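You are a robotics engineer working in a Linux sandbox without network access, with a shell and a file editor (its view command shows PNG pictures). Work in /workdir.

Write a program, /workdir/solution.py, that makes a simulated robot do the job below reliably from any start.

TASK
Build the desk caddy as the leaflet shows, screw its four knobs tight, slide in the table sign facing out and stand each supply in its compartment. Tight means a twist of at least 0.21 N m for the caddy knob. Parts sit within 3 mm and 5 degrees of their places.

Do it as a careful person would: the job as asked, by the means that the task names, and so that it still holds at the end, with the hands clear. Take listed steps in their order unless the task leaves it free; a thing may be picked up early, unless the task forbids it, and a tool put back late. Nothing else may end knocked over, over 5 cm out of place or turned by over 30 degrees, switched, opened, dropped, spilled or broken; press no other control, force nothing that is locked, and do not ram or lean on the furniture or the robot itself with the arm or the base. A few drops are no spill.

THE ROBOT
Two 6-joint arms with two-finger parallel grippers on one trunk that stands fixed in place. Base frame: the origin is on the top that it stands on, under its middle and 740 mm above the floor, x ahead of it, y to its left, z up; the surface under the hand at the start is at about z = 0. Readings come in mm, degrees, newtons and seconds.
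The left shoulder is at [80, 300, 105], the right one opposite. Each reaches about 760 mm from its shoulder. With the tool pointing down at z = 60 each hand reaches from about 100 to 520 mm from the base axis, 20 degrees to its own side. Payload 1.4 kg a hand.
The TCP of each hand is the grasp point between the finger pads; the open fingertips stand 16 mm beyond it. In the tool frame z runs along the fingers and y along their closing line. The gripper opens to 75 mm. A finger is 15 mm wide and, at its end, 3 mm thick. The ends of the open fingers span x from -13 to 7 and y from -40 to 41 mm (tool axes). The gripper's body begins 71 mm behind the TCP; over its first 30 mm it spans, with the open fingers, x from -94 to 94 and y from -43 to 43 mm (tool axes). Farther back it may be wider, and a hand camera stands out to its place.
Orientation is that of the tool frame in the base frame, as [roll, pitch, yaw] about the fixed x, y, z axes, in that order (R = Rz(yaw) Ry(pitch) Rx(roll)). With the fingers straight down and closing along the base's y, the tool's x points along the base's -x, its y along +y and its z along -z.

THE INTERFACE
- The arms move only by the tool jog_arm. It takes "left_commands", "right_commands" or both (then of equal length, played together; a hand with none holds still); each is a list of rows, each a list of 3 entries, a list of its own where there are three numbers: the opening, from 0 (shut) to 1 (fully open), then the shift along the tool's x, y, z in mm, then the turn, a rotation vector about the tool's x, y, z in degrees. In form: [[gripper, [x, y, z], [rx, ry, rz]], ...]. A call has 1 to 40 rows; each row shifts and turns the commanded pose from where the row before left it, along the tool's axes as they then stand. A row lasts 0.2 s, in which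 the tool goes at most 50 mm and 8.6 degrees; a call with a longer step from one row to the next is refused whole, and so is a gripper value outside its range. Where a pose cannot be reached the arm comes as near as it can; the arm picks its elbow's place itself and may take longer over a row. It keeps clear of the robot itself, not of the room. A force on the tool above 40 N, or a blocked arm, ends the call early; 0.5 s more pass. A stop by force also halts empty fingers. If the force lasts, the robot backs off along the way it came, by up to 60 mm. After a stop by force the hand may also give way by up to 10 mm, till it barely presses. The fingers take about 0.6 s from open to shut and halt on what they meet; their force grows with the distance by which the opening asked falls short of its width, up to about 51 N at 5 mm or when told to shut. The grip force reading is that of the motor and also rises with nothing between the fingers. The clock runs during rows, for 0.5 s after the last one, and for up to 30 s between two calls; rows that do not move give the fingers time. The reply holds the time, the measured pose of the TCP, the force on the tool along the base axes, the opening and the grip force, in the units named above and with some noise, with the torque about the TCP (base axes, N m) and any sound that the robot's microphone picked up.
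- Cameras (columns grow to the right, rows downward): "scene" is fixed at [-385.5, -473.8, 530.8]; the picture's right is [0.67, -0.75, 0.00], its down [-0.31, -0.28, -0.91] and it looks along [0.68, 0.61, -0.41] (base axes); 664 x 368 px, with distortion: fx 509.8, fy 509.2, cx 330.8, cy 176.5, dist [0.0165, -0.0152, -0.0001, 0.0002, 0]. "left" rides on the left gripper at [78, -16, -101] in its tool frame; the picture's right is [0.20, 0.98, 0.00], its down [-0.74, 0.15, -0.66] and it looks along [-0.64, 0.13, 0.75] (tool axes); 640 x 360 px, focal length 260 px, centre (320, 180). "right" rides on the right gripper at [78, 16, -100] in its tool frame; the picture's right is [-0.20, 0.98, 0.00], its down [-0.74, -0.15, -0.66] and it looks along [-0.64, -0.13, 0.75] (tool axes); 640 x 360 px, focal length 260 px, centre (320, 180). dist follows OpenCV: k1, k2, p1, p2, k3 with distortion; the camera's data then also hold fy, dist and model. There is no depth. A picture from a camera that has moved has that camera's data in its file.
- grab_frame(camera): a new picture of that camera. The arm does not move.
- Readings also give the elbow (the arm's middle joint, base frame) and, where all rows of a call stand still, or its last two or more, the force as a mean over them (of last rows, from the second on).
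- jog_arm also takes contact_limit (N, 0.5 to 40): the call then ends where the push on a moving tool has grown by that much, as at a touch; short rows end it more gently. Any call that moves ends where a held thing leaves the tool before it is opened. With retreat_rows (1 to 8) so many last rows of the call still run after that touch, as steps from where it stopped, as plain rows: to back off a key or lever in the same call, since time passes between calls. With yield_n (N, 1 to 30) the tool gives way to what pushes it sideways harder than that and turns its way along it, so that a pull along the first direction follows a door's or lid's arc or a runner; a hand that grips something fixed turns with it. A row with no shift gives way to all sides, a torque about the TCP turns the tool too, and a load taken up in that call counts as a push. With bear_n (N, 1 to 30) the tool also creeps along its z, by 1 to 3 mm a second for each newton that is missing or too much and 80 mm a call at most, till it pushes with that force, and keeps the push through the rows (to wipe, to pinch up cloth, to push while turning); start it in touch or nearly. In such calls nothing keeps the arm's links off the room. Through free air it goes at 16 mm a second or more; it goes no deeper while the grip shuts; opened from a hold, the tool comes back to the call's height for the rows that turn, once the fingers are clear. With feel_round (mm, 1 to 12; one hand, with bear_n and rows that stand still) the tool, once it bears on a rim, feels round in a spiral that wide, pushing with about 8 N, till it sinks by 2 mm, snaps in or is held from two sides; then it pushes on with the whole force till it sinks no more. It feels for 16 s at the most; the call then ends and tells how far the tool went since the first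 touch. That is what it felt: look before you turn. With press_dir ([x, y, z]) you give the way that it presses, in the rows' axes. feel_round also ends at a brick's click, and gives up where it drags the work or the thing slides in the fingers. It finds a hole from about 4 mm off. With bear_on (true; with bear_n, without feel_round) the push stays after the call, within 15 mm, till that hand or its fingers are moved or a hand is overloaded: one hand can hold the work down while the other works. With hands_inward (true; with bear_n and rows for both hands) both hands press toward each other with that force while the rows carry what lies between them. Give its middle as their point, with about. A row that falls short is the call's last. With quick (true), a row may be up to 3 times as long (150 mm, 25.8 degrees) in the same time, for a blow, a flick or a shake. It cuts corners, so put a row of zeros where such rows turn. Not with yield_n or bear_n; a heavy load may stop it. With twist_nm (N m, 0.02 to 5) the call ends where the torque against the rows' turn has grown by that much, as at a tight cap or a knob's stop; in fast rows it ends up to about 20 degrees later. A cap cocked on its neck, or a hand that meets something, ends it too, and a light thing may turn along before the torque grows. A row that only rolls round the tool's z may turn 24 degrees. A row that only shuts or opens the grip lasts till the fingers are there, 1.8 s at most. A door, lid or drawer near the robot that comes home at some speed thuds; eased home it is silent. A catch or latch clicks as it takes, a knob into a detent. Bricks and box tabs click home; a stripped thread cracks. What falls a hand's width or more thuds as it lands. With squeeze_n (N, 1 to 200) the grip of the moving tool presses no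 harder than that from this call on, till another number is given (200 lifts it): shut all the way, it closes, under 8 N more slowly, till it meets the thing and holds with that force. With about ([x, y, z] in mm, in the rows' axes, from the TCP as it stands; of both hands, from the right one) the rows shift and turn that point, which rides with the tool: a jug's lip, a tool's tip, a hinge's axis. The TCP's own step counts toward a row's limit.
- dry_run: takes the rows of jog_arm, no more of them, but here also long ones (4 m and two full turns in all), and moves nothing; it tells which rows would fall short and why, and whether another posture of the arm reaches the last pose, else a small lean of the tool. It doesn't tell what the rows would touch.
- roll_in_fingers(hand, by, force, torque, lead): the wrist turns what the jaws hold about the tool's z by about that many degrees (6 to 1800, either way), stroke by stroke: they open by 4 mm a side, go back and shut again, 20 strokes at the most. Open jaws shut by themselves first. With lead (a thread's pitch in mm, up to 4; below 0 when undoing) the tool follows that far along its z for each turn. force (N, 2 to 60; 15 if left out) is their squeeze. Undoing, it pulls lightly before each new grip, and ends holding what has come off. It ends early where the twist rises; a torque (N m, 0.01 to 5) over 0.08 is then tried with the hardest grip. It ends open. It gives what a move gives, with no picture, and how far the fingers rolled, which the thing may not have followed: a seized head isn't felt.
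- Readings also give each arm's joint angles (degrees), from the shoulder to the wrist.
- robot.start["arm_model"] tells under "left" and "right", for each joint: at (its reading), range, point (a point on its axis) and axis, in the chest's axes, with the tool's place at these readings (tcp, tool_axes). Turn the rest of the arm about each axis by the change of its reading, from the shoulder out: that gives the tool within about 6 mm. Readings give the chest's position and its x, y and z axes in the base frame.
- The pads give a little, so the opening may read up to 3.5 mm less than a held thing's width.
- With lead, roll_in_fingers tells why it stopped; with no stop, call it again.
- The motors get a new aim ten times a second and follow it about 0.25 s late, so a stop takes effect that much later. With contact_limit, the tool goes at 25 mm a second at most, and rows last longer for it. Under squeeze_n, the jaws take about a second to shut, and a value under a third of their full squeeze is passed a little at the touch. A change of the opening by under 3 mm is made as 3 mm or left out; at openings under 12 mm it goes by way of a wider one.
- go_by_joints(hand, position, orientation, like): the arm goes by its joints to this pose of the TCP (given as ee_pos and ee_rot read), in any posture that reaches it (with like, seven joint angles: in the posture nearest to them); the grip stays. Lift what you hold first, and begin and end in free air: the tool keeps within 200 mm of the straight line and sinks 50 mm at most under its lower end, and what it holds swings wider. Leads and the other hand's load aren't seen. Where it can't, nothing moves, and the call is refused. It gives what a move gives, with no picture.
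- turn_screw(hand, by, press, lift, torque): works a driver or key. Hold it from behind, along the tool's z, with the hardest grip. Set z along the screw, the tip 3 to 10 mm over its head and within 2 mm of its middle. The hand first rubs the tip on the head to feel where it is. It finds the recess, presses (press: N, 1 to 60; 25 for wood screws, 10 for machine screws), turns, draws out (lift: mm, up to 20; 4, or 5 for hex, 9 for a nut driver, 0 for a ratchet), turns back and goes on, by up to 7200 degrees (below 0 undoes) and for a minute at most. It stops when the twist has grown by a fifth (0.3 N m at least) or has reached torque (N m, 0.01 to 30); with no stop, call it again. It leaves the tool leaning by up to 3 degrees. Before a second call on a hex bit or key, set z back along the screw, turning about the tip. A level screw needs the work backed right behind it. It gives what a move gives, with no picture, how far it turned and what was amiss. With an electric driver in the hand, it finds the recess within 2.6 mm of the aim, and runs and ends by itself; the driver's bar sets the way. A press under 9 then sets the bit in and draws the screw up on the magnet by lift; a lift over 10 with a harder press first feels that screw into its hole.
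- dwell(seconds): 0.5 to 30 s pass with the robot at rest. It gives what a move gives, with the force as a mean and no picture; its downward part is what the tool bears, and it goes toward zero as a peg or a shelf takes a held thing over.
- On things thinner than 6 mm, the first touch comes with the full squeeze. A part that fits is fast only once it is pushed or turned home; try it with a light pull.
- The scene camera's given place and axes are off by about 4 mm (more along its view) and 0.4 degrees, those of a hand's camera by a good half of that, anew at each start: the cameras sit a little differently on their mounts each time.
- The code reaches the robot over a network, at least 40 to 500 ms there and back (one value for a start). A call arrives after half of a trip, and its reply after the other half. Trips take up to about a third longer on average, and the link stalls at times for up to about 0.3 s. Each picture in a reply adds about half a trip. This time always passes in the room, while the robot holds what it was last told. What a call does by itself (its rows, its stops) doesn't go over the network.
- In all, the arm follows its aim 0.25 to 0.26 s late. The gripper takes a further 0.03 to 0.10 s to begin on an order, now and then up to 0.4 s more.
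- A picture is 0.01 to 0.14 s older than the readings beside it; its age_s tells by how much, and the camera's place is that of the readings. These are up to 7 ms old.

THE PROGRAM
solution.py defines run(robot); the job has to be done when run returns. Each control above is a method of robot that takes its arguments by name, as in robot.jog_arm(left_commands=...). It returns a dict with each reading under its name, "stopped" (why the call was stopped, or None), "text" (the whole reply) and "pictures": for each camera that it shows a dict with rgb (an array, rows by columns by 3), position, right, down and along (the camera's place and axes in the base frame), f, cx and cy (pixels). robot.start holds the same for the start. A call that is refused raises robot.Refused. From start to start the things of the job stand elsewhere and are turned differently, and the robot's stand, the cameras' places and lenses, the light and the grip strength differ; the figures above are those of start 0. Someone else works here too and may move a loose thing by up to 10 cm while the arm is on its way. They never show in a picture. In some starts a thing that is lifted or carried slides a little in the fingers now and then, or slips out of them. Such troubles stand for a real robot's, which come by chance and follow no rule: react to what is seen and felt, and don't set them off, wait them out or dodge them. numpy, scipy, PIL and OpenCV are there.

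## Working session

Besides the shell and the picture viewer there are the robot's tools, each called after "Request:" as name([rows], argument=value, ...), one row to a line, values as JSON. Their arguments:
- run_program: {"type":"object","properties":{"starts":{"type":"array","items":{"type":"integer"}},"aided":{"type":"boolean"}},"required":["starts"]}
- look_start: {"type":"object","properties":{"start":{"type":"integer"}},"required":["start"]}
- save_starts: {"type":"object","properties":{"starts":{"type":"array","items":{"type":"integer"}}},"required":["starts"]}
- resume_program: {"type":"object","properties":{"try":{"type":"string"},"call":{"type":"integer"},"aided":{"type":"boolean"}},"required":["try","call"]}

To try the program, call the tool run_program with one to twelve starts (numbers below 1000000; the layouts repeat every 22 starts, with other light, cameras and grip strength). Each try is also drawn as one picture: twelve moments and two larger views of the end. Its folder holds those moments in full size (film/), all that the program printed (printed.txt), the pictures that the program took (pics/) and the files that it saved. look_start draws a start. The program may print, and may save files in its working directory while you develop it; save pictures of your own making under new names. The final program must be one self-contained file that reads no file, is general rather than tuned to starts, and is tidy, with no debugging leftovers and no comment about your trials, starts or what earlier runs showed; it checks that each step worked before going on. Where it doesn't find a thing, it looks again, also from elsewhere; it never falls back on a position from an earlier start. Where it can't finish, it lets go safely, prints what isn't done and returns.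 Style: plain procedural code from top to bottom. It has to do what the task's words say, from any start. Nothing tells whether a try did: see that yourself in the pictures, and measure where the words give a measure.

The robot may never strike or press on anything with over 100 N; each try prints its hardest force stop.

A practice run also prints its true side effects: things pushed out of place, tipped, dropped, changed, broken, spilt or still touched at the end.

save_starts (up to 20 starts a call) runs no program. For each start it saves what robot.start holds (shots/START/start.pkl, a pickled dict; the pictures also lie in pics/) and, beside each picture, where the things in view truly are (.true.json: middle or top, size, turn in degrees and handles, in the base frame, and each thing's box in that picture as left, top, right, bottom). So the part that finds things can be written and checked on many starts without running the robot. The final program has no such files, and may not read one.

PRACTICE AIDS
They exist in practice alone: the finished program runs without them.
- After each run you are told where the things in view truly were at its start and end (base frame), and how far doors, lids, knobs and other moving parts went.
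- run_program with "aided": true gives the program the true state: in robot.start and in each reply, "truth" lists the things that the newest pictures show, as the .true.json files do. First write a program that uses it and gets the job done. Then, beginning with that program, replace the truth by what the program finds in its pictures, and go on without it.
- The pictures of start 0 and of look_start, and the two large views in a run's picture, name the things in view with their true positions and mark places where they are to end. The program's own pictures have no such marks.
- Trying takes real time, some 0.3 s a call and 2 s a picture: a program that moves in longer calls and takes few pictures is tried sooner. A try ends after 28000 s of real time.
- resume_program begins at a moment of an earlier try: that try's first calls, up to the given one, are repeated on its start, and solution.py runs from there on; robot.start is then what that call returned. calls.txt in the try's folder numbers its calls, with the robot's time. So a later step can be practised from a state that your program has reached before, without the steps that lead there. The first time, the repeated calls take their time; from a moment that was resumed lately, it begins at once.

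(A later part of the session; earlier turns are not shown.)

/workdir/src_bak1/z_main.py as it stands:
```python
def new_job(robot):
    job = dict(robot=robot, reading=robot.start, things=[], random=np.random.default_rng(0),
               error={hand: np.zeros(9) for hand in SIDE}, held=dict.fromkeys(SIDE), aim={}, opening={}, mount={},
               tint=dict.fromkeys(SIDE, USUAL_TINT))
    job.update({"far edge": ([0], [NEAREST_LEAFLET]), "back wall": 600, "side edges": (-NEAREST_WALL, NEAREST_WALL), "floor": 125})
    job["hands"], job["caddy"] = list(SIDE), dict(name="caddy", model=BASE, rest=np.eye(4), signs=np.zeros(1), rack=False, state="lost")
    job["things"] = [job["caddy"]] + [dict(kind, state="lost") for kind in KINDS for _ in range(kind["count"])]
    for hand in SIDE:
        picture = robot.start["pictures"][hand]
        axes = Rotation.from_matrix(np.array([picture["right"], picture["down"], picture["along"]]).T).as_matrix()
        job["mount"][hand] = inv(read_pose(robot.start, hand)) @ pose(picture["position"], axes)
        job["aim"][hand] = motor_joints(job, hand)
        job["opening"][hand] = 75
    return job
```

```bash
cd /workdir && cat runs/030_start0/printed.txt | tail -20; cut -c1-220 runs/030_start0/notes.txt | tail -150
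```

```text
[651] Trouble: the knob is not on its stud
[727 1275s] locate caddy 0.82 0.83 [-5.69  1.62  0.02  0.37 -0.05 -3.61]
[727 1275s] settle [ 3.19 -6.92 -4.12  1.19  0.16 -2.88]
[728 1277s] settle [ 0.28  0.28 -0.86  0.01  0.1  -0.45]
[729 1279s] width 26.6 27.6
[731 1285s] turn 238.0 False 0.08 [-2.5, -3.4, 13.6] 26.8 121.79
[735 1291s] locate caddy 0.82 0.84 [-1.   -0.46 -0.01  0.12  0.02 -1.18]
[735 1291s] settle [ 4.52 -3.4  -4.56  0.83 -0.12 -0.76]
[736 1293s] settle [ 1.53 -0.77 -0.6   0.29  0.21  0.37]
[737 1295s] width 26.4 27.6
[739 1301s] turn 238.0 False 0.09 [-2.5, -2.5, 13.1] 26.4 122.5
[743 1306s] locate caddy 0.84 0.85 [ 0.06 -0.9   0.22 -0.22 -0.01  0.22]
[743 1306s] settle [ 6.29 -2.47 -3.99  0.7   0.11  0.97]
[744 1308s] settle [-0.24  1.32 -0.38 -0.42 -0.17 -0.01]
[745 1310s] width 26.0 27.6
[747 1316s] turn 238.0 False 0.08 [-3.3, -3.2, 14.5] 26.4 121.56
[751 1321s] locate caddy 0.85 0.84 [-0.87  1.63  0.12  0.06  0.01 -0.36]
[751 1321s] settle [ 4.3  -5.05 -3.67  1.07 -0.   -0.1 ]
[752 1323s] settle [ 1.11  0.9  -0.4   0.04 -0.01  0.33]
[753 1325s] width 26.2 27.6
[755 1331s] turn 238.0 False 0.1 [-3.1, -3.2, 15.1] 26.4 122.1
[759 1337s] locate caddy 0.84 0.84 [-0.05  1.   -0.28  0.04  0.07 -0.18]
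[759 1337s] settle [ 5.52 -4.16 -4.38  0.8  -0.07  0.43]
[760 1339s] settle [ 2.61  0.77 -0.16 -0.1  -0.14  0.05]
[761 1340s] settle [-1.12 -2.16  0.41  0.57  0.27  0.25]
[762 1342s] width 26.0 27.6
[764 1354s] turn 238.0 False 0.09 [-2.3, -3.0, 14.2] 26.2 122.16
[768 1360s] locate caddy 0.87 0.84 [ 0.65 -1.08  0.31  0.   -0.    0.3 ]
[768 1360s] settle [ 4.92 -1.12 -4.81  0.6   0.11  1.14]
[769 1361s] settle [ 2.32 -1.85 -0.64  0.71  0.12  0.14]
[770 1363s] settle [-1.79  2.5   2.75 -0.93 -0.15  0.07]
[771 1364s] settle [ 1.47 -1.05 -1.11  0.51  0.22 -0.05]
[772 1366s] width 26.0 27.6
[774 1375s] STOPPED jog_arm stopped in row 24 (left hand): the torque grew by the amount asked; the commanded pose is now the measured one
[774 1375s] turn 238.0 True -0.06 [-0.4, 0.3, -0.4] 26.0 -157.95
[778 1380s] locate caddy 0.85 0.84 [ 1.05  0.44 -0.02 -0.11 -0.09  1.88]
[778 1380s] settle [ 0.84 -3.93 -4.34  0.56  0.37  2.22]
[779 1381s] settle [ 1.52  1.36 -1.01 -0.18  0.19  0.44]
[780 1384s] width 26.6 27.6
[783 1388s] turn 3 False 0.07 [-0.6, 6.7, 25.4] 26.8 -1.79
[784 1389s] turn 3 False 0.13 [-1.4, 6.5, 24.7] 26.4 -1.27
[785 1390s] turn 3 False 0.26 [-1.9, 4.8, 24.8] 26.4 -1.06
[786 1392s] turn 3 False 0.26 [-2.3, 5.2, 24.5] 26.4 -0.98
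[787 1393s] turn 3 False 0.4 [-0.7, 5.0, 25.6] 26.4 0.43
[787 1393s] PULLED 0.31 [0.08, 0.08, 0.12, 0.09, 0.08, 0.09, 0.08, 0.1, 0.09]
[790 1398s] CHECKPOINT tight
[792 1399s] locate caddy 0.91 0.79 [-2.16 -0.14 -0.06  0.04  0.19 -0.77]
[792 1399s] reach miss [  1.21  -0.41 -13.51   0.03  -0.03  -1.44]
[794 1402s] locate caddy 0.95 0.83 [-0.54  0.4   0.07  0.01  0.   -0.11]
[794 1402s] reach miss [ 1.81 -1.68 -0.4   0.62  0.41 -0.35]
[795 1404s] settle [ 1.21 -2.51 -1.23  0.92  0.4  -0.46]
[796 1405s] settle [-1.99  2.78  3.   -1.36 -0.26  0.68]
[797 1407s] settle [ 0.96 -2.34 -1.45  1.1   0.28 -0.17]
[798 1408s] settle [-0.91  2.72  1.31 -0.83 -0.64 -0.05]
[799 1409s] settle [ 0.72 -2.27 -0.28  0.51  0.51 -0.34]
[801 1413s] width 26.8 27.6
[804 1417s] turn 3 False 0.32 [-0.2, 4.3, 25.2] 26.8 -0.22
[804 1417s]   yaw -125.3 []
[805 1418s] turn 3 False 0.24 [-0.8, 5.7, 24.4] 27.0 -0.53
[805 1418s]   yaw -128.6 []
[806 1420s] turn 3 False 0.19 [-0.3, 5.8, 23.4] 26.8 -1.13
[806 1420s]   yaw -132.2 []
[807 1420s] locate caddy 0.94 0.84 [-0.75  0.66 -2.69  0.54 -0.3  -0.54]
[807 1420s]   TRUTH [([269.0, 197.0, 40.0], 65.0, 0)] 63.66
[808 1422s] turn 3 False 0.18 [0.9, 4.3, 22.3] 26.8 -0.82
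[808 1422s]   yaw -134.9 []
[809 1423s] turn 3 False 0.07 [1.8, 4.7, 21.8] 26.8 -1.12
[809 1423s]   yaw -138.2 []
[810 1425s] turn 3 False 0.19 [0.7, 3.4, 21.0] 26.4 -0.73
[810 1425s]   yaw -140.8 []
[811 1425s] locate caddy 0.91 0.84 [ 0.12  0.33 -0.06 -0.13  0.15  0.1 ]
[811 1425s]   TRUTH [([269.0, 197.0, 40.0], 65.0, 0)] 63.76
[812 1427s] turn 3 False 0.2 [1.0, 4.4, 21.6] 26.4 -0.54
[812 1427s]   yaw -143.6 []
[813 1428s] turn 3 False 0.25 [1.4, 3.5, 22.1] 26.4 -0.53
[813 1428s]   yaw -146.6 []
[814 1430s] turn 3 False 0.18 [0.7, 2.4, 22.1] 26.4 -0.73
[814 1430s]   yaw -149.8 []
[815 1430s] locate caddy 0.89 0.88 [-0.09  0.09  0.59 -0.2   0.1  -0.02]
[815 1430s]   TRUTH [([268.0, 197.0, 41.0], 65.0, 0)] 63.74
[816 1432s] turn 3 False 0.19 [1.5, 1.8, 22.8] 26.4 -0.42
[816 1432s]   yaw -152.5 []
[817 1433s] turn 3 False 0.25 [0.8, 2.4, 21.5] 26.4 -0.13
[817 1433s]   yaw -155.2 []
[818 1434s] turn 3 False 0.25 [1.0, 3.8, 21.0] 26.4 -0.03
[818 1434s]   yaw -158.1 []
[819 1434s] locate caddy 0.87 0.81 [ 0.12 -0.65  0.74 -0.29  0.06 -0.13]
[819 1434s]   TRUTH [([268.0, 197.0, 41.0], 65.0, 0)] 63.62
[820 1437s] turn 3 False 0.22 [1.8, 3.3, 22.0] 26.4 -0.23
[820 1437s]   yaw -161.3 []
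[821 1438s] turn 3 False 0.21 [0.8, 3.2, 21.7] 26.4 -0.43
[821 1438s]   yaw -164.5 []
[822 1440s] turn 3 False 0.22 [0.6, 1.5, 22.8] 26.4 -0.13
[822 1440s]   yaw -167.2 []
[823 1440s] locate caddy 0.88 0.78 [-0.07  0.29 -0.57  0.12  0.06  0.04]
[823 1440s]   TRUTH [([268.0, 197.0, 41.0], 65.0, 0)] 63.66
[824 1441s] turn 3 False 0.22 [-0.4, 3.2, 21.7] 26.4 -0.23
[824 1441s]   yaw -170.3 []
[828 1446s] locate caddy 0.86 0.74 [1.08 1.32 1.93 0.13 0.21 0.44]
[830 1449s] locate caddy 0.92 0.83 [-0.74 -0.49  0.35 -0.2  -0.16  0.13]
[830 1449s] reach miss [ -2.08  -2.15 -13.46  -0.2    0.29   0.7 ]
[832 1452s] locate caddy 0.93 0.83 [-1.35 -0.38 -0.17 -0.05 -0.01 -0.29]
[832 1452s] reach miss [-2.17 -2.21  0.17  0.41  0.41 -0.6 ]
[834 1454s] locate caddy 0.94 0.84 [-0.04  0.36  0.12  0.02 -0.    0.01]
[834 1454s] reach miss [ 0.   -0.5  -0.59 -0.19 -0.26  0.21]
[835 1456s] settle [ 2.03 -1.56 -0.39  0.23 -0.06  0.2 ]
[836 1458s] width 26.8 27.6
[839 1462s] turn 3 False 0.2 [0.1, 5.4, 27.6] 27.2 -1.25
[839 1462s]   yaw -125.9 []
[840 1464s] turn 3 False 0.43 [-1.7, 6.1, 27.9] 27.2 -0.14
[840 1464s]   yaw -127.8 []
[841 1465s] turn 3 False 0.59 [-4.0, 6.0, 27.6] 27.2 0.97
[841 1465s]   yaw -129.7 []
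[842 1465s] locate caddy 0.9 0.84 [ 0.25  1.22 -4.08  0.59 -0.77  0.18]
[842 1465s]   TRUTH [([268.0, 197.0, 40.0], 65.0, 0)] 64.12
[843 1467s] turn 3 False 0.89 [-3.5, 8.0, 27.5] 27.2 2.57
[843 1467s]   yaw -131.1 []
[844 1469s] turn 3 False 0.94 [-1.4, 7.5, 28.9] 27.6 3.15
[844 1469s]   yaw -133.5 []
[845 1470s] turn 3 False 0.74 [-0.5, 6.5, 27.5] 28.0 2.34
[845 1470s]   yaw -137.3 []
[846 1470s] locate caddy 0.91 0.86 [ 0.23 -1.56  1.02 -0.34  0.3  -0.16]
[846 1470s]   TRUTH [([268.0, 197.0, 40.0], 65.0, 0)] 63.96
[847 1472s] turn 3 False 0.72 [-0.8, 5.0, 26.4] 28.4 2.15
[847 1472s]   yaw -140.5 []
[848 1474s] turn 3 False 0.62 [0.0, 5.5, 25.9] 28.4 1.86
[848 1474s]   yaw -143.8 []
[849 1475s] turn 3 False 0.58 [-1.0, 5.7, 26.3] 28.6 1.17
[849 1475s]   yaw -147.5 []
[850 1475s] locate caddy 0.86 0.86 [0.04 0.07 0.2  0.09 0.07 0.03]
[850 1475s]   TRUTH [([268.0, 197.0, 40.0], 65.0, 0)] 63.98
[851 1477s] turn 3 False 0.32 [-1.0, 4.4, 26.7] 26.4 -0.03
[851 1477s]   yaw -151.7 []
[852 1478s] turn 3 False 0.36 [0.1, 3.7, 26.2] 26.4 0.26
[852 1478s]   yaw -154.4 []
[853 1480s] turn 3 False 0.49 [0.5, 3.3, 25.6] 26.4 1.06
[853 1480s]   yaw -156.6 []
[854 1480s] locate caddy 0.85 0.78 [ 0.47 -1.66 -0.27  0.14  0.31  0.38]
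[854 1480s]   TRUTH [([269.0, 197.0, 40.0], 65.0, 0)] 64.37
[855 1482s] turn 3 False 0.48 [0.1, 3.9, 26.1] 26.4 1.34
[855 1482s]   yaw -159.3 []
[856 1483s] turn 3 False 0.49 [-0.3, 3.1, 25.1] 26.2 1.42
[856 1483s]   yaw -162.2 []
[857 1485s] turn 3 False 0.58 [-0.2, 2.9, 25.5] 26.0 2.03
[857 1485s]   yaw -164.6 []
[858 1485s] locate caddy 0.88 0.75 [ 0.08 -0.61 -0.33 -0.18  0.15 -0.12]
[858 1485s]   TRUTH [([269.0, 197.0, 40.0], 65.0, 0)] 64.25
[859 1487s] turn 3 False 0.53 [-0.6, 2.6, 25.3] 26.2 1.44
[859 1487s]   yaw -168.2 []
[863 1491s] locate caddy 0.89 0.73 [ 2.73  0.07  2.98 -0.01  0.1  -0.78]
[863 1491s] real time 775.98
```

```bash
cd /workdir && cat src/i_skills.py
```

```text
# ---------------------------------------------------------------- taking and letting go

AT_GRASP = [2.2, 2.2, 2.2, 2, 2, 2.5]


def see(job, view, thing, span=6):
    """Fits a standing thing to this view, looking wider if need be; a thing that is not there is lost."""
    if not (locate(job, view, thing, span, 6) or locate(job, view, thing, 48, 3)):
        thing["state"] = "lost"
        raise RuntimeError(f"the {thing['name']} is not where it was")


def see_held(job, view):
    thing = job["held"][view["hand"]]
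    if not locate_in_hand(job, view, thing):
        raise RuntimeError(f"the {thing['name']} does not sit in the fingers as it should")


def reach_round(job, hand, thing, grasp, part):
    """Brings the open fingers to this grasp, guided by the camera; gives up if the thing stands otherwise than planned."""
    planned, short, lags = thing["pose"], grasp @ pose([0, 0, -22]), []
    before = planned @ grasp @ pose([0, 0, -part["standoff"]])
    job["opening"][hand] = part["thickness"] + WAY_IN
    travel(job, hand, joints_to_reach(job, hand, before))
    for attempt in range(8):
        view = look(job, hand)
        see(job, view, thing, 6 if attempt else 28)
        if np.abs(offset(planned, thing["pose"])).max() > 10:
            move_straight(job, hand, before)
            return False
        miss, way_in = offset(thing["pose"] @ short, view["tool"]), (thing["pose"] @ grasp)[:3, Z]
        note("reach miss", miss)
        if (np.abs(miss) < np.array([1.8, 1.5, 4, 1.3, 1.3, 1.3]) * (1 + attempt / 8)).all():
            carry_on(job, hand, (22 - miss[Z]) * way_in)
            settle(job, hand, thing["pose"] @ grasp, AT_GRASP)
            return True
        approach(job, hand, thing["pose"] @ short, lags, -12 * way_in)
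    raise RuntimeError(f"the hand does not settle over the {thing['name']}")


def shut_on(job, hand, thickness, squeeze=200):
    """Shuts the fingers; tells whether they hold something of this thickness."""
    set_opening(job, hand, 0, rest=6, squeeze_n=squeeze)
    width = job["reading"][hand + "_gripper_width"]
    note("width", width, thickness)
    return max(1.2, thickness - 4) < width < thickness + 2.5


def take(job, hand, thing, grasp):
    """Picks up a standing thing, unless the hand has it already; tells whether it stood as planned."""
    if job["held"][hand]:
        return True
    if not reach_round(job, hand, thing, grasp, thing):
        return False
    view = look(job, hand)
    locate(job, view, thing)
    note("at grasp", offset(thing["pose"] @ grasp, view["tool"]))
    if not shut_on(job, hand, thing["thickness"], thing["squeeze"]):
        raise RuntimeError(f"the fingers missed the {thing['name']}")
    grip = flat_grip(grasp, inv(thing["pose"]) @ view["tool"])
    thing.update({"state": "held", "grip": grip, "flat grip": grip, "fits": []})
    job["held"][hand] = thing
    carry_on(job, hand, [0, 0, LIFT])
    see_held(job, look(job, hand))
    return True


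def note_sag(job, hand):
    """Notes how far the free hand hangs under its aim."""
    job["sag"] = (true_pose(job, hand, job["aim"][hand]) - true_pose(job, hand))[Z, 3]


def open_up(job, hand, thickness):
    """Takes the push off and opens the fingers a little."""
    carry_on(job, hand, [0, 0, (true_pose(job, hand) - true_pose(job, hand, job["aim"][hand]))[Z, 3] + job["sag"]])
    set_opening(job, hand, thickness + WAY_OUT, rest=3)


def let_go(job, hand):
    thing = job["held"][hand]
    open_up(job, hand, thing["thickness"])
    job["held"][hand], thing["state"] = None, "lost"
    carry_on(job, hand, [0, 0, 45], mm=12)


def set_down(job, hand, spot):
    """Stands the held thing on the table."""
    thing, lags = job["held"][hand], []
    travel(job, hand, joints_to_reach(job, hand, raised(spot, 40) @ inv(thing["grip"])))
    for _ in range(3):
        see_held(job, look(job, hand))
        approach(job, hand, raised(spot, 12) @ inv(thing["grip"]), lags, [0, 0, 10])
    note_sag(job, hand)
    carry_on(job, hand, [0, 0, -5 - (true_pose(job, hand) @ thing["grip"])[Z, 3]], mm=4)
    let_go(job, hand)
    thing.update(state="loose", pose=spot, rest=thing["rests"][0])
    see(job, look(job, hand), thing, 12)


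def relay(job, hand, thing, grasp, spot):
    if take(job, hand, thing, grasp):
        set_down(job, hand, spot)


def slide_caddy(job, hand, part, grasp, goal):
    """Slides and turns the caddy on the table by one of its parts."""
    caddy = job["caddy"]
    if not reach_round(job, hand, caddy, grasp, part):
        return
    note_sag(job, hand)
    shut_on(job, hand, part["thickness"])
    path, aim = slide_path(caddy["pose"], goal), true_pose(job, hand, job["aim"][hand])
    drive(job, hand, joints_to_reach(job, hand, path @ inv(caddy["pose"]) @ aim))
    caddy["pose"] = levelled(true_pose(job, hand) @ inv(grasp), np.eye(4))
    open_up(job, hand, part["thickness"])
    carry_on(job, hand, [0, 0, 50], mm=12)
    see(job, look(job, hand), caddy, 16)


# ---------------------------------------------------------------- putting things into the caddy

SEARCH = [(0, 0), (0, 0), (0, 0.8), (0, -0.8), (0.8, 0), (-0.8, 0), (0.8, 1.4), (-0.8, -1.4)]


def from_seat(job, hand, seat, q=None):
    """How far the held thing is from its seat in the caddy, along and about the seat's axes."""
    return offset(job["caddy"]["pose"] @ seat, true_pose(job, hand, q) @ job["held"][hand]["grip"])


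def line_up(job, hand, place, lags):
    """Brings the held thing to this place over the caddy, guided by the camera."""
    thing, caddy = job["held"][hand], job["caddy"]
    for attempt in range(10):
        approach(job, hand, caddy["pose"] @ place @ inv(thing["grip"]), lags, [0, 0, 10])
        view = look(job, hand)
        see(job, view, caddy)
        see_held(job, view)
        miss = from_seat(job, hand, place)
        note("line up miss", miss)
        if (np.abs(miss) < np.array([0.9, 0.8, 2.5, 0.9, 0.9, 0.7 if has_heading(thing) else 9]) * (1 + attempt / 6)).all():
            return note_sag(job, hand)
    raise RuntimeError(f"the {thing['name']} does not settle over its seat")


def lower_to(job, hand, seat, height):
    """Leads the held thing toward this height over its seat; tells how high it has come to rest."""
    carry_on(job, hand, [0, 0, height - from_seat(job, hand, seat, job["aim"][hand])[Z] + job["sag"]], mm=4)
    note("lower", height, from_seat(job, hand, seat), job["reading"][hand + "_wrist_force"])
    return from_seat(job, hand, seat)[Z]


def jiggle(job, hand, seat, size):
    """Shifts and turns the held thing a little each way, to free it from an edge."""
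    frame, start = job["caddy"]["pose"] @ seat, true_pose(job, hand, job["aim"][hand])
    steps = size * np.array([(1, 0, 0), (0, 1, 0.4), (-1, 0, 0), (0, -1, -0.4), (0.7, 0.7, -0.4), (-0.7, -0.7, 0.4), (0.3, 0.3, 0), (0, 0, 0)])
    drive(job, hand, joints_to_reach(job, hand, np.array([frame @ upright(x, y, 0, yaw) @ inv(frame) @ start for x, y, yaw in steps])))
    note("jiggle", from_seat(job, hand, seat))
    return from_seat(job, hand, seat)[Z]


def slide_down(job, hand, seat, start, end):
    """Leads the held thing down between two heights, freeing it where it catches; tells whether it got there."""
    for height in np.linspace(start, end, int((start - end) / 9) + 2)[1:]:
        reached, allowed = lower_to(job, hand, seat, height - 3 * (height == end)), height + (1.8 if height == end else 3.5)
        for size in (2.5, 5, 7):
            if reached > allowed:
                reached = jiggle(job, hand, seat, size)
        if reached > allowed:
            return False
    return True


def enter_level(job, hand, seat, lags, _):
    entry = job["held"][hand]["entry"]
    line_up(job, hand, raised(seat, entry + 3), lags)
    return lower_to(job, hand, seat, entry - 7) < entry - 3.5


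def enter_by_corner(job, hand, seat, lags, end):
    """Dips one corner of a plate into its groove, pushes it home there and brings the other corner down."""
    plate = job["held"][hand]
    half, mouth = plate["model"]["bounds"][1][X], raised(seat, plate["entry"])

    def place(x, y, z, slant, yaw):
        tilt = end * slant * np.degrees(np.arcsin(4 / half))
        return mouth @ pose([end * (half + x), y, z], spin(Z, yaw) @ spin(Y, tilt)) @ pose([-end * half, 0, 0])

    def lead(*keys):
        """Leads the plate through these places; tells the heights of its two corners over the mouth."""
        places = [place(*k) for a, b in zip(keys, keys[1:]) for k in np.linspace(a, b, int(np.abs(np.subtract(a, b)).max() / 1.5) + 3)[1:]]
        tools = job["caddy"]["pose"] @ np.array(places) @ inv(plate["grip"])
        drive(job, hand, joints_to_reach(job, hand, tools) + usual_lag(lags))
        corners = apply(inv(job["caddy"]["pose"] @ mouth) @ true_pose(job, hand) @ plate["grip"], np.outer([end, -end], [half, 0, 0]))
        note("corners", corners[0, X] * end - half, corners[:, Y], corners[:, Z], job["reading"][hand + "_wrist_force"])
        return corners[:, Z]

    over, dipped, level = (-1.8, 0, 3, 1, 0), (-1.8, 0, -5.5, 1, 0), (3.5, 0, -7, 0, 0)
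    line_up(job, hand, place(*over), lags)
    if lead(over, dipped)[0] > -3 and lead(dipped, (-1.8, 5, -5.5, 1, 0), (-1.8, -5, -5.5, 1, 0), dipped)[0] > -3:
        return False
    if lead(dipped, (4, 0, -7, 1, 0), level).max() > -3:
        lead(level, (3.5, 0, -7, 0, 3), (3.5, 0, -7, 0, -3), level)
    return lead(level, (0, 0, -9, 0, 0)).max() < -3.5


def insert(job, hand, seat):
    """Feels for the mouth of the seat and slides the held thing in."""
    thing, lags = job["held"][hand], []
    for attempt, (x, y) in enumerate(SEARCH):
        enter = enter_by_corner if thing["rack"] else enter_level
        if (enter(job, hand, seat @ upright(x, y), lags, (-1) ** attempt)
                and slide_down(job, hand, seat, thing["entry"] - 9, thing["release"])):
            return
        lower_to(job, hand, seat, thing["entry"] + 12)
    raise RuntimeError(f"the {thing['name']} does not go in")


def is_seated(job, view, thing, place):
    """Tells whether the view shows the thing at this place in the caddy."""
    expected = job["caddy"]["pose"] @ place
    bodies = [dict(thing, pose=expected)] + scene(job, view, dict(thing, pose=expected))[1:]
    share = fit(view, bodies, [1, 1, 4, 1, 1, 1 if has_heading(thing) else 1e-3], stages=ROUGH_TO_FINE[1:])
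    miss = offset(expected, bodies[0]["pose"])
    note("seated", thing["name"], share, colour_share(view, bodies), miss)
    return share > 0.3 and colour_share(view, bodies) > 0.3 and np.abs(miss).max() < 3


def build_in(job, thing, seat, state):
    thing.update(state=state, seat=seat)
    job["caddy"]["model"] = joined([(BASE, np.eye(4))] + [(t["model"], t["seat"]) for t in job["things"] if is_in(t)])


def build(job, hand, thing, grasp, seat):
    """Takes a thing, puts it into its seat and checks that it is there."""
    caddy, threaded = job["caddy"], bool(thing["swing"])
    if not take(job, hand, thing, grasp):
        return
    travel(job, hand, joints_to_reach(job, hand, caddy["pose"] @ raised(seat, waiting_height(job, thing)) @ inv(thing["grip"])))
    planned = caddy["pose"]
    view = look(job, hand)
    see(job, view, caddy, 16)
    see_held(job, view)
    if np.abs(offset(planned, caddy["pose"])).max() > 15:
        return
    checkpoint(job, "over the seat " + thing["name"])
    move_straight(job, hand, caddy["pose"] @ raised(seat, thing["entry"] + 16) @ inv(thing["grip"]), 15)
    (start_thread if threaded else insert)(job, hand, seat)
    let_go(job, hand)
    view = look(job, hand)
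    see(job, view, caddy, 12)
    is_seated(job, view, thing, raised(seat, THREAD * threaded))
    build_in(job, thing, seat, "started" if threaded else "built")


# ---------------------------------------------------------------- screwing the knobs

THREAD, FREE_TURNS, MOST_TURNS = 6.0, 5, 11
SNUG, TIGHT, IDLE_TWIST = 0.1, 0.3, 0.08


def twist_on(job, hand):
    return job["reading"][hand + "_moment"][Z]


def press_on(job, hand, force):
    """Presses down with about this force, so that the caddy stays put."""
    depth = 0
    while depth < 40 and job["reading"][hand + "_wrist_force"][Z] < 0.7 * force:
        step = min(force - job["reading"][hand + "_wrist_force"][Z], 22, 40 - depth)
        carry_on(job, hand, [0, 0, -step], mm=8)
        depth += step


def turn_round(job, hand, middle, degrees, step, **options):
    """Turns the aim clockwise round this point of the tool; tells whether the twist that was asked for ended that."""
    start = true_pose(job, hand, job["aim"][hand])
    axis, turns = pose(apply(start, middle)), np.linspace(0, -degrees, int(degrees / step + 1.99))[1:]
    path = joints_to_reach(job, hand, axis @ pose(R=spin(Z, turns)) @ inv(axis) @ start)
    grown = drive(job, hand, path[np.minimum.accumulate(joint_room(path)) > 1], **options)
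    note("turn", degrees, grown, twist_on(job, hand), job["reading"][hand + "_wrist_force"], job["reading"][hand + "_gripper_width"], yaw_of(true_pose(job, hand) @ inv(start)))
    return grown


def start_thread(job, hand, seat):
    """Sets the knob on its stud and gives it a first turn."""
    knob = job["held"][hand]
    line_up(job, hand, raised(seat, knob["entry"] + 4), [])
    lower_to(job, hand, seat, THREAD - 3)
    jiggle(job, hand, seat, 4)
    press_on(job, hand, 14)
    turn_round(job, hand, knob["grip"][:3, 3], -knob["swing"][-1], STROKE_STEP)
    lower_to(job, hand, seat, THREAD)
    knob.update(turned=-knob["swing"][-1], idle=[IDLE_TWIST])


def pull_tight(job, hand, idle):
    """Turns a snug knob on in small steps till the twist, beyond that of idle turning, is high enough; returns that twist."""
    press_on(job, hand, 30)
    for _ in range(10):
        turn_round(job, hand, np.zeros(3), 3, 1.5, rest=2)
        if twist_on(job, hand) - idle > TIGHT:
            break
    return twist_on(job, hand) - idle


def tighten(job, hand, knob, grasps):
    """Turns a knob through these grasps, stroke by stroke, till it is snug, and then pulls it tight."""
    caddy, stroke, snug = job["caddy"], STROKE_STEP * (len(grasps) - 1), False
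    if not reach_round(job, hand, caddy, grasps[0], knob):
        return
    while knob["turned"] < MOST_TURNS * 360:
        if not shut_on(job, hand, knob["thickness"]):
            build_in(job, knob, None, "lost")
            raise RuntimeError("the knob is not on its stud")
        unpressed, twist = true_pose(job, hand, job["aim"][hand]), 0
        if snug:
            twist = pull_tight(job, hand, max(IDLE_TWIST, np.median(knob["idle"])))
            snug = twist > SNUG
            note("PULLED", twist, knob["idle"])
        else:
            press_on(job, hand, 17)
            pace = 2 if knob["turned"] + stroke < FREE_TURNS * 360 else 1
            snug = turn_round(job, hand, np.zeros(3), stroke, pace * STROKE_STEP, quick=pace > 1, twist_nm=pace * SNUG)
            knob["idle"] += [twist_on(job, hand)] * (not snug)
        knob["turned"] += max(30, wrap(yaw_of(unpressed @ inv(true_pose(job, hand))) - 150) + 150)
        move_straight(job, hand, turned(unpressed, yaw_of(true_pose(job, hand) @ inv(unpressed))), 8, 8)
        set_opening(job, hand, knob["thickness"] + WAY_IN + 8)
        if twist > TIGHT:
            knob["state"] = "built"
            return carry_on(job, hand, [0, 0, 45], mm=12)
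        tools = raised(caddy["pose"] @ grasps, 4)
        here = np.abs(offset(true_pose(job, hand), tools)[:, 5]).argmin()
        drive(job, hand, joints_to_reach(job, hand, tools[:here + 1:3][::-1]), quick=True)
        see(job, look(job, hand), caddy, 12)
        settle(job, hand, caddy["pose"] @ grasps[0], AT_GRASP[:3] + [2, 2, 4])
    raise RuntimeError("the knob does not come tight")
```

```bash
cd /workdir && cut -c1-200 runs/030_start0/notes.txt | grep -v "settle\|locate caddy" | head -120; cat src/z_main.py
```

```text
[588 0s] direct knob 0.72
[588 0s] choice build left knob 0.72 0.0 [-54.  54.] 15.0
[590 1028s] locate knob 0.97 0.92 [-2.62 -0.54  6.07  0.45  0.    0.  ]
[590 1028s] reach miss [ -2.29  -0.94 -14.2   -1.04  -0.74  -0.68]
[592 1031s] locate knob 0.96 0.91 [ 2.37  0.64  0.22  0.15  0.02 -0.  ]
[592 1031s] reach miss [-7.47 -1.5  -3.08 -0.43 -0.06 -0.09]
[594 1034s] locate knob 0.99 0.94 [-0.1  -0.08  0.11 -0.5  -0.31  0.  ]
[594 1034s] reach miss [-1.11 -0.91  3.13  0.66  0.41  0.42]
[597 1037s] locate knob 0.89 0.96 [ 0.02 -0.05  0.11 -0.14 -0.08  0.  ]
[597 1037s] at grasp [-0.55  0.16  0.47  0.3   0.07  0.02]
[598 1039s] width 26.8 27.6
[600 1041s] in hand knob 0.93 0.85 [-1.3  -1.87  1.37  0.4  -0.66 -0.  ] [-1.3  -1.87  1.37  0.4  -0.66 -0.  ]
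[602 1045s] in hand knob 0.91 0.43 [-0.09 -0.16 -0.19 -0.06  0.23  0.  ] [-1.39 -2.03  1.17  0.34 -0.44 -0.  ]
[602 1045s] CHECKPOINT over the seat knob
[605 1049s] in hand knob 0.87 0.89 [-0.07 -0.11 -0.15 -0.08  0.06  0.  ] [-1.41 -2.06  1.11  0.29 -0.5  -0.  ]
[605 1049s] line up miss [-5.55  3.52  1.02  0.09  0.19 -0.26]
[607 1051s] in hand knob 0.85 0.45 [-0.07 -0.05 -0.14  0.05  0.13 -0.  ] [-1.46 -2.08  1.04  0.39 -0.37 -0.  ]
[607 1051s] line up miss [ 0.42 -0.95 -1.19 -0.26 -0.05  0.24]
[609 1054s] in hand knob 0.85 0.59 [ 0.02  0.02 -0.02  0.04 -0.   -0.  ] [-1.38 -2.02  1.13  0.4  -0.47 -0.  ]
[609 1054s] line up miss [ 0.28  1.06  0.48 -0.34 -0.    0.07]
[610 1056s] lower 3.0 [ 0.17  0.68  5.97 -0.26 -0.07  0.07] [0.0, -1.3, 6.5]
[611 1058s] jiggle [0.13 0.81 5.91 0.14 0.63 0.06]
[613 1064s] turn 100 False 0.08 [-0.7, 0.0, 12.8] 26.8 -99.48
[614 1065s] lower 6.0 [ -0.88  -2.87   5.91  -0.48  -2.1  -99.64] [-1.7, 2.4, 0.7]
[618 1069s] seated knob 0.65 0.88 [ 1.13 -0.77 -2.33 -0.42  0.51 -0.  ]
[620 1078s] reach miss [  3.92   1.51 -17.59  -0.42  -0.34   0.66]
[622 1081s] reach miss [ 5.39  2.17 -1.98  0.48  0.39  0.24]
[624 1083s] reach miss [ 0.04  1.05 -1.04 -0.18  0.03  0.25]
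[626 1087s] width 27.0 27.6
[629 1094s] turn 238.0 False 0.04 [-2.8, -0.3, 16.1] 26.8 122.66
[635 1103s] width 27.8 27.6
[637 1109s] turn 238.0 False 0.11 [-2.0, -0.8, 13.1] 26.4 122.5
[643 1118s] width 27.0 27.6
[645 1124s] turn 238.0 False 0.1 [-3.9, -1.1, 10.3] 26.8 122.44
[651 1134s] width 4.4 27.6
[651 1134s] Trouble: the knob is not on its stud
[666 1161s] likely knob 0.87 [104. -34.] 0.0
[666 1161s] likely knob 0.55 [680. 548.] 0.0
[666 1161s] likely knob 0.54 [122. 524.] 0.0
[666 1161s] likely knob 0.49 [ 38. 416.] 0.0
[666 1161s] likely knob 0.49 [110. 578.] 0.0
[666 1161s] likely knob 0.48 [ 68. 446.] 0.0
[666 1161s] likely knob 0.45 [ 92. 482.] 0.0
[666 1161s] likely knob 0.39 [ 302. -190.] 0.0
[666 1161s] likely knob 0.39 [140. 458.] 0.0
[666 1161s] locate knob 0.97 0.87 [ 4.34  1.6  -0.06  0.45 -0.42 -0.  ]
[666 1161s] confirm knob [108.34 -32.4 ] [0.85]
[666 1161s] locate knob 0.44 0.29 [-2.65  3.23  0.07  0.01  0.09 -0.  ]
[666 1161s] locate knob 0.31 0.0 [-14.47   3.58  -0.02   0.06   0.04   0.  ]
[666 1161s] confirm knob [680. 548.] [0 0]
[666 1161s] locate knob 0.41 0.96 [ -5.74 -20.04   0.9    0.01   0.    -0.  ]
[666 1161s] confirm knob [116.26 503.96] [0.39]
[666 1161s] locate knob 0.3 0.97 [ 3.   -7.46  0.15  0.09 -0.15 -0.  ]
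[666 1161s] confirm knob [ 38. 416.] [0]
[666 1161s] locate knob 0.31 0.1 [-9.85 -6.02 -0.24 -0.02  0.03 -0.  ]
[666 1161s] confirm knob [110. 578.] [0]
[666 1161s] locate knob 0.18 0.99 [-15.22 -25.6   -0.08   0.01   0.01   0.  ]
[666 1161s] confirm knob [ 68. 446.] [0]
[666 1161s] locate knob 0.41 0.96 [24.29 21.8   1.    0.01  0.03  0.  ]
[666 1161s] confirm knob [116.29 503.8 ] [0.4]
[666 1161s] locate knob 0.79 0.82 [17.08 -4.21  0.1   0.05 -0.15  0.  ]
[666 1161s] confirm knob [ 319.08 -194.21] [0.65]
[666 1161s] locate knob 0.32 0.92 [ -3.87 -30.81  -0.16  -0.01  -0.04   0.  ]
[666 1161s] confirm knob [140. 458.] [0]
[666 1161s] found knob 0.65 [108.34 -32.4    0.  ] -0.0 [0.]
[666 1161s] direct knob 0.72
[666 1161s] choice build left knob 0.72 0.0 [-54.  54.] 0.0
[669 1173s] locate knob 0.93 0.93 [ 0.66 -2.24  6.29  0.53  0.36  0.  ]
[669 1173s] reach miss [ -3.8   -2.51 -13.31  -1.42  -0.87  -0.5 ]
[671 1176s] locate knob 0.94 0.92 [-0.31  0.24  0.3   0.08  0.07  0.  ]
[671 1176s] reach miss [-5.37 -1.56 -0.55 -0.42 -0.49  0.42]
[673 1179s] locate knob 0.96 0.93 [-0.12  0.01  0.06  0.06  0.19  0.  ]
[673 1179s] reach miss [-0.04  0.31 -0.37 -0.09  0.35  0.21]
[675 1180s] locate knob 0.92 0.95 [ 0.14 -0.24 -0.38 -0.38 -0.29  0.  ]
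[675 1180s] at grasp [-1.69  0.08 -1.43  0.35  0.53  0.31]
[676 1183s] width 26.0 27.6
[678 1184s] in hand knob 0.88 0.84 [-0.02 -0.33  0.55  0.67  0.26 -0.  ] [-0.02 -0.33  0.55  0.67  0.26 -0.  ]
[680 1188s] in hand knob 0.84 0.75 [ 0.22 -0.01  0.02  0.36 -0.75  0.01] [ 0.2  -0.34  0.57  1.03 -0.49  0.  ]
[680 1188s] CHECKPOINT over the seat knob
[683 1192s] in hand knob 0.87 0.88 [-0.18 -0.04 -0.11  0.13  0.34 -0.  ] [-0.1  -0.37  0.45  0.98  0.23  0.  ]
[683 1192s] line up miss [-5.37  0.09  0.35 -0.2   0.4  -0.24]
[685 1195s] in hand knob 0.89 0.72 [-0.13 -0.11 -0.16 -0.18  0.49 -0.  ] [-0.16 -0.44  0.39  0.8   0.72 -0.  ]
[685 1195s] line up miss [ 0.93  0.8  -0.29  0.35  0.16  0.21]
[686 1196s] lower 3.0 [-0.04  0.18  5.7   0.31  0.3   0.21] [1.2, -1.6, 5.6]
[687 1199s] jiggle [-0.43  0.26  5.59  0.27  0.43  0.11]
[689 1204s] turn 100 False 0.09 [-0.2, -1.5, 15.3] 26.0 -99.38
[690 1206s] lower 6.0 [ -0.45  -0.46   4.64   0.87  -2.24 -99.48] [-1.6, 1.8, 0.2]
[694 1210s] seated knob 0.93 0.84 [-0.41 -0.34  0.99 -0.63 -1.18  0.  ]
[696 1219s] reach miss [  4.42   0.24 -15.69  -0.35  -0.3    0.75]
[698 1221s] reach miss [ 4.07  1.05 -0.49  0.49  0.2   0.52]
[700 1224s] reach miss [ 0.98 -0.77 -0.81 -0.11 -0.24 -0.21]
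[702 1228s] width 26.8 27.6
[704 1234s] turn 238.0 False 0.08 [-2.1, -1.0, 13.7] 26.6 121.98
[712 1246s] width 26.8 27.6
[714 1252s] turn 238.0 False 0.12 [-0.4, -1.0, 14.9] 26.8 122.62
[721 1263s] width 26.8 27.6
[723 1269s] turn 238.0 False 0.09 [-0.1, -0.7, 10.1] 26.8 122.85
[729 1279s] width 26.6 27.6
[731 1285s] turn 238.0 False 0.08 [-2.5, -3.4, 13.6] 26.8 121.79
[737 1295s] width 26.4 27.6
[739 1301s] turn 238.0 False 0.09 [-2.5, -2.5, 13.1] 26.4 122.5
[745 1310s] width 26.0 27.6
[747 1316s] turn 238.0 False 0.08 [-3.3, -3.2, 14.5] 26.4 121.56
[753 1325s] width 26.2 27.6
[755 1331s] turn 238.0 False 0.1 [-3.1, -3.2, 15.1] 26.4 122.1
[762 1342s] width 26.0 27.6
[764 1354s] turn 238.0 False 0.09 [-2.3, -3.0, 14.2] 26.2 122.16
[772 1366s] width 26.0 27.6
[774 1375s] STOPPED jog_arm stopped in row 24 (left hand): the torque grew by the amount asked; the commanded pose is now the measured one
[774 1375s] turn 238.0 True -0.06 [-0.4, 0.3, -0.4] 26.0 -157.95
[780 1384s] width 26.6 27.6
[783 1388s] turn 3 False 0.07 [-0.6, 6.7, 25.4] 26.8 -1.79
[784 1389s] turn 3 False 0.13 [-1.4, 6.5, 24.7] 26.4 -1.27
[785 1390s] turn 3 False 0.26 [-1.9, 4.8, 24.8] 26.4 -1.06
[786 1392s] turn 3 False 0.26 [-2.3, 5.2, 24.5] 26.4 -0.98
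[787 1393s] turn 3 False 0.4 [-0.7, 5.0, 25.6] 26.4 0.43
[787 1393s] PULLED 0.31 [0.08, 0.08, 0.12, 0.09, 0.08, 0.09, 0.08, 0.1, 0.09]
[790 1398s] CHECKPOINT tight
[792 1399s] reach miss [  1.21  -0.41 -13.51   0.03  -0.03  -1.44]
[794 1402s] reach miss [ 1.81 -1.68 -0.4   0.62  0.41 -0.35]
# ---------------------------------------------------------------- the job

def new_job(robot):
    caddy = dict(name="caddy", model=BASE, rest=np.eye(4), signs=np.zeros(1), rack=False, state="lost")
    job = {"robot": robot, "reading": robot.start, "random": np.random.default_rng(0), "troubles": 0,
           "caddy": caddy, "things": [caddy] + [dict(kind, state="lost") for kind in KINDS for _ in range(kind["count"])],
           "racks": [], "far edge": ([0], [NEAREST_LEAFLET]), "back wall": 600, "side edges": (-NEAREST_WALL, NEAREST_WALL),
           "floor": OVER_EVERYTHING, "hands": list(SIDE), "at work": None, "held": dict.fromkeys(SIDE),
           "error": dict.fromkeys(SIDE, np.zeros(9)), "tint": dict.fromkeys(SIDE, USUAL_TINT),
           "opening": dict.fromkeys(SIDE, 75), "play": dict.fromkeys(SIDE, np.zeros(6)), "aim": {}, "mount": {}}
    for hand in SIDE:
        picture = robot.start["pictures"][hand]
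        axes = Rotation.from_matrix(np.array([picture["right"], picture["down"], picture["along"]]).T).as_matrix()
        job["mount"][hand] = inv(read_pose(robot.start, hand)) @ pose(picture["position"], axes)
        job["aim"][hand] = motor_joints(job, hand)
    return job


def attempt(job, action, *arguments):
    """Runs an action; tells whether it went without a mishap."""
    try:
        action(job, *arguments)
        return True
    except (RuntimeError, job["robot"].Refused) as trouble:
        print("Trouble:", trouble)
        return False


def recover(job):
    """After a mishap, notes whether the hand still has its thing, lets go of anything else and lifts the hand clear."""
    hand = job["at work"]
    if hand:
        thing, width = job["held"][hand], job["reading"][hand + "_gripper_width"]
        if thing and width < max(1.2, thing["thickness"] - 5):
            job["held"][hand], thing["state"] = None, "lost"
        if not job["held"][hand] and job["opening"][hand] == 0 and width > 1.2:
            set_opening(job, hand, width + WAY_OUT, rest=3)
        start = true_pose(job, hand, job["aim"][hand])
        path = straight_path(job, hand, start, raised(start, np.clip(150 - start[Z, 3], 5, 70)), 10)
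        drive(job, hand, path[np.minimum.accumulate(joint_room(path)) > 1])


def advance(job, things):
    """Does the next action toward building in one of these things."""
    for thing in [job["caddy"]] + things:
        if thing["state"] == "lost":
            search(job, thing)
    action, plan = choose(job, things)
    action(job, *plan)


def do_step(job, kinds):
    """Builds in all things of these kinds, trying again after mishaps; tells whether they are all in."""
    names, job["troubles"] = [kind["name"] for kind in kinds], 0
    for _ in range(40):
        left = [t for t in job["things"] if t["name"] in names and t["state"] != "built"]
        if not left or job["troubles"] > 8:
            break
        checkpoint(job, "before " + left[0]["name"])
        if not attempt(job, advance, left):
            job["troubles"] += 1
            attempt(job, recover)
    return not left


def put_away(job, hand):
    """Sets down what the hand still holds and parks it."""
    if job["held"][hand]:
        spots = free_spots(job, job["held"][hand], 300)
        tools = spots @ inv(job["held"][hand]["grip"])
        set_down(job, hand, spots[strain(job, hand, np.stack([tools, raised(tools, 50)], 1), 50).argmin()])
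    park(job, hand)


def finish_job(job):
    for hand in sorted(SIDE, key=lambda hand: hand != job["at work"]):
        attempt(job, put_away, hand)
    left = [t["name"] for t in job["things"][1:] if t["state"] != "built"]
    print("Not done: " + ", ".join(left) if left else "The caddy is built and filled.")


def run(robot):
    job = new_job(robot)
    if attempt(job, survey):
        for kinds in STEPS:
            if not do_step(job, kinds):
                break
    finish_job(job)
```

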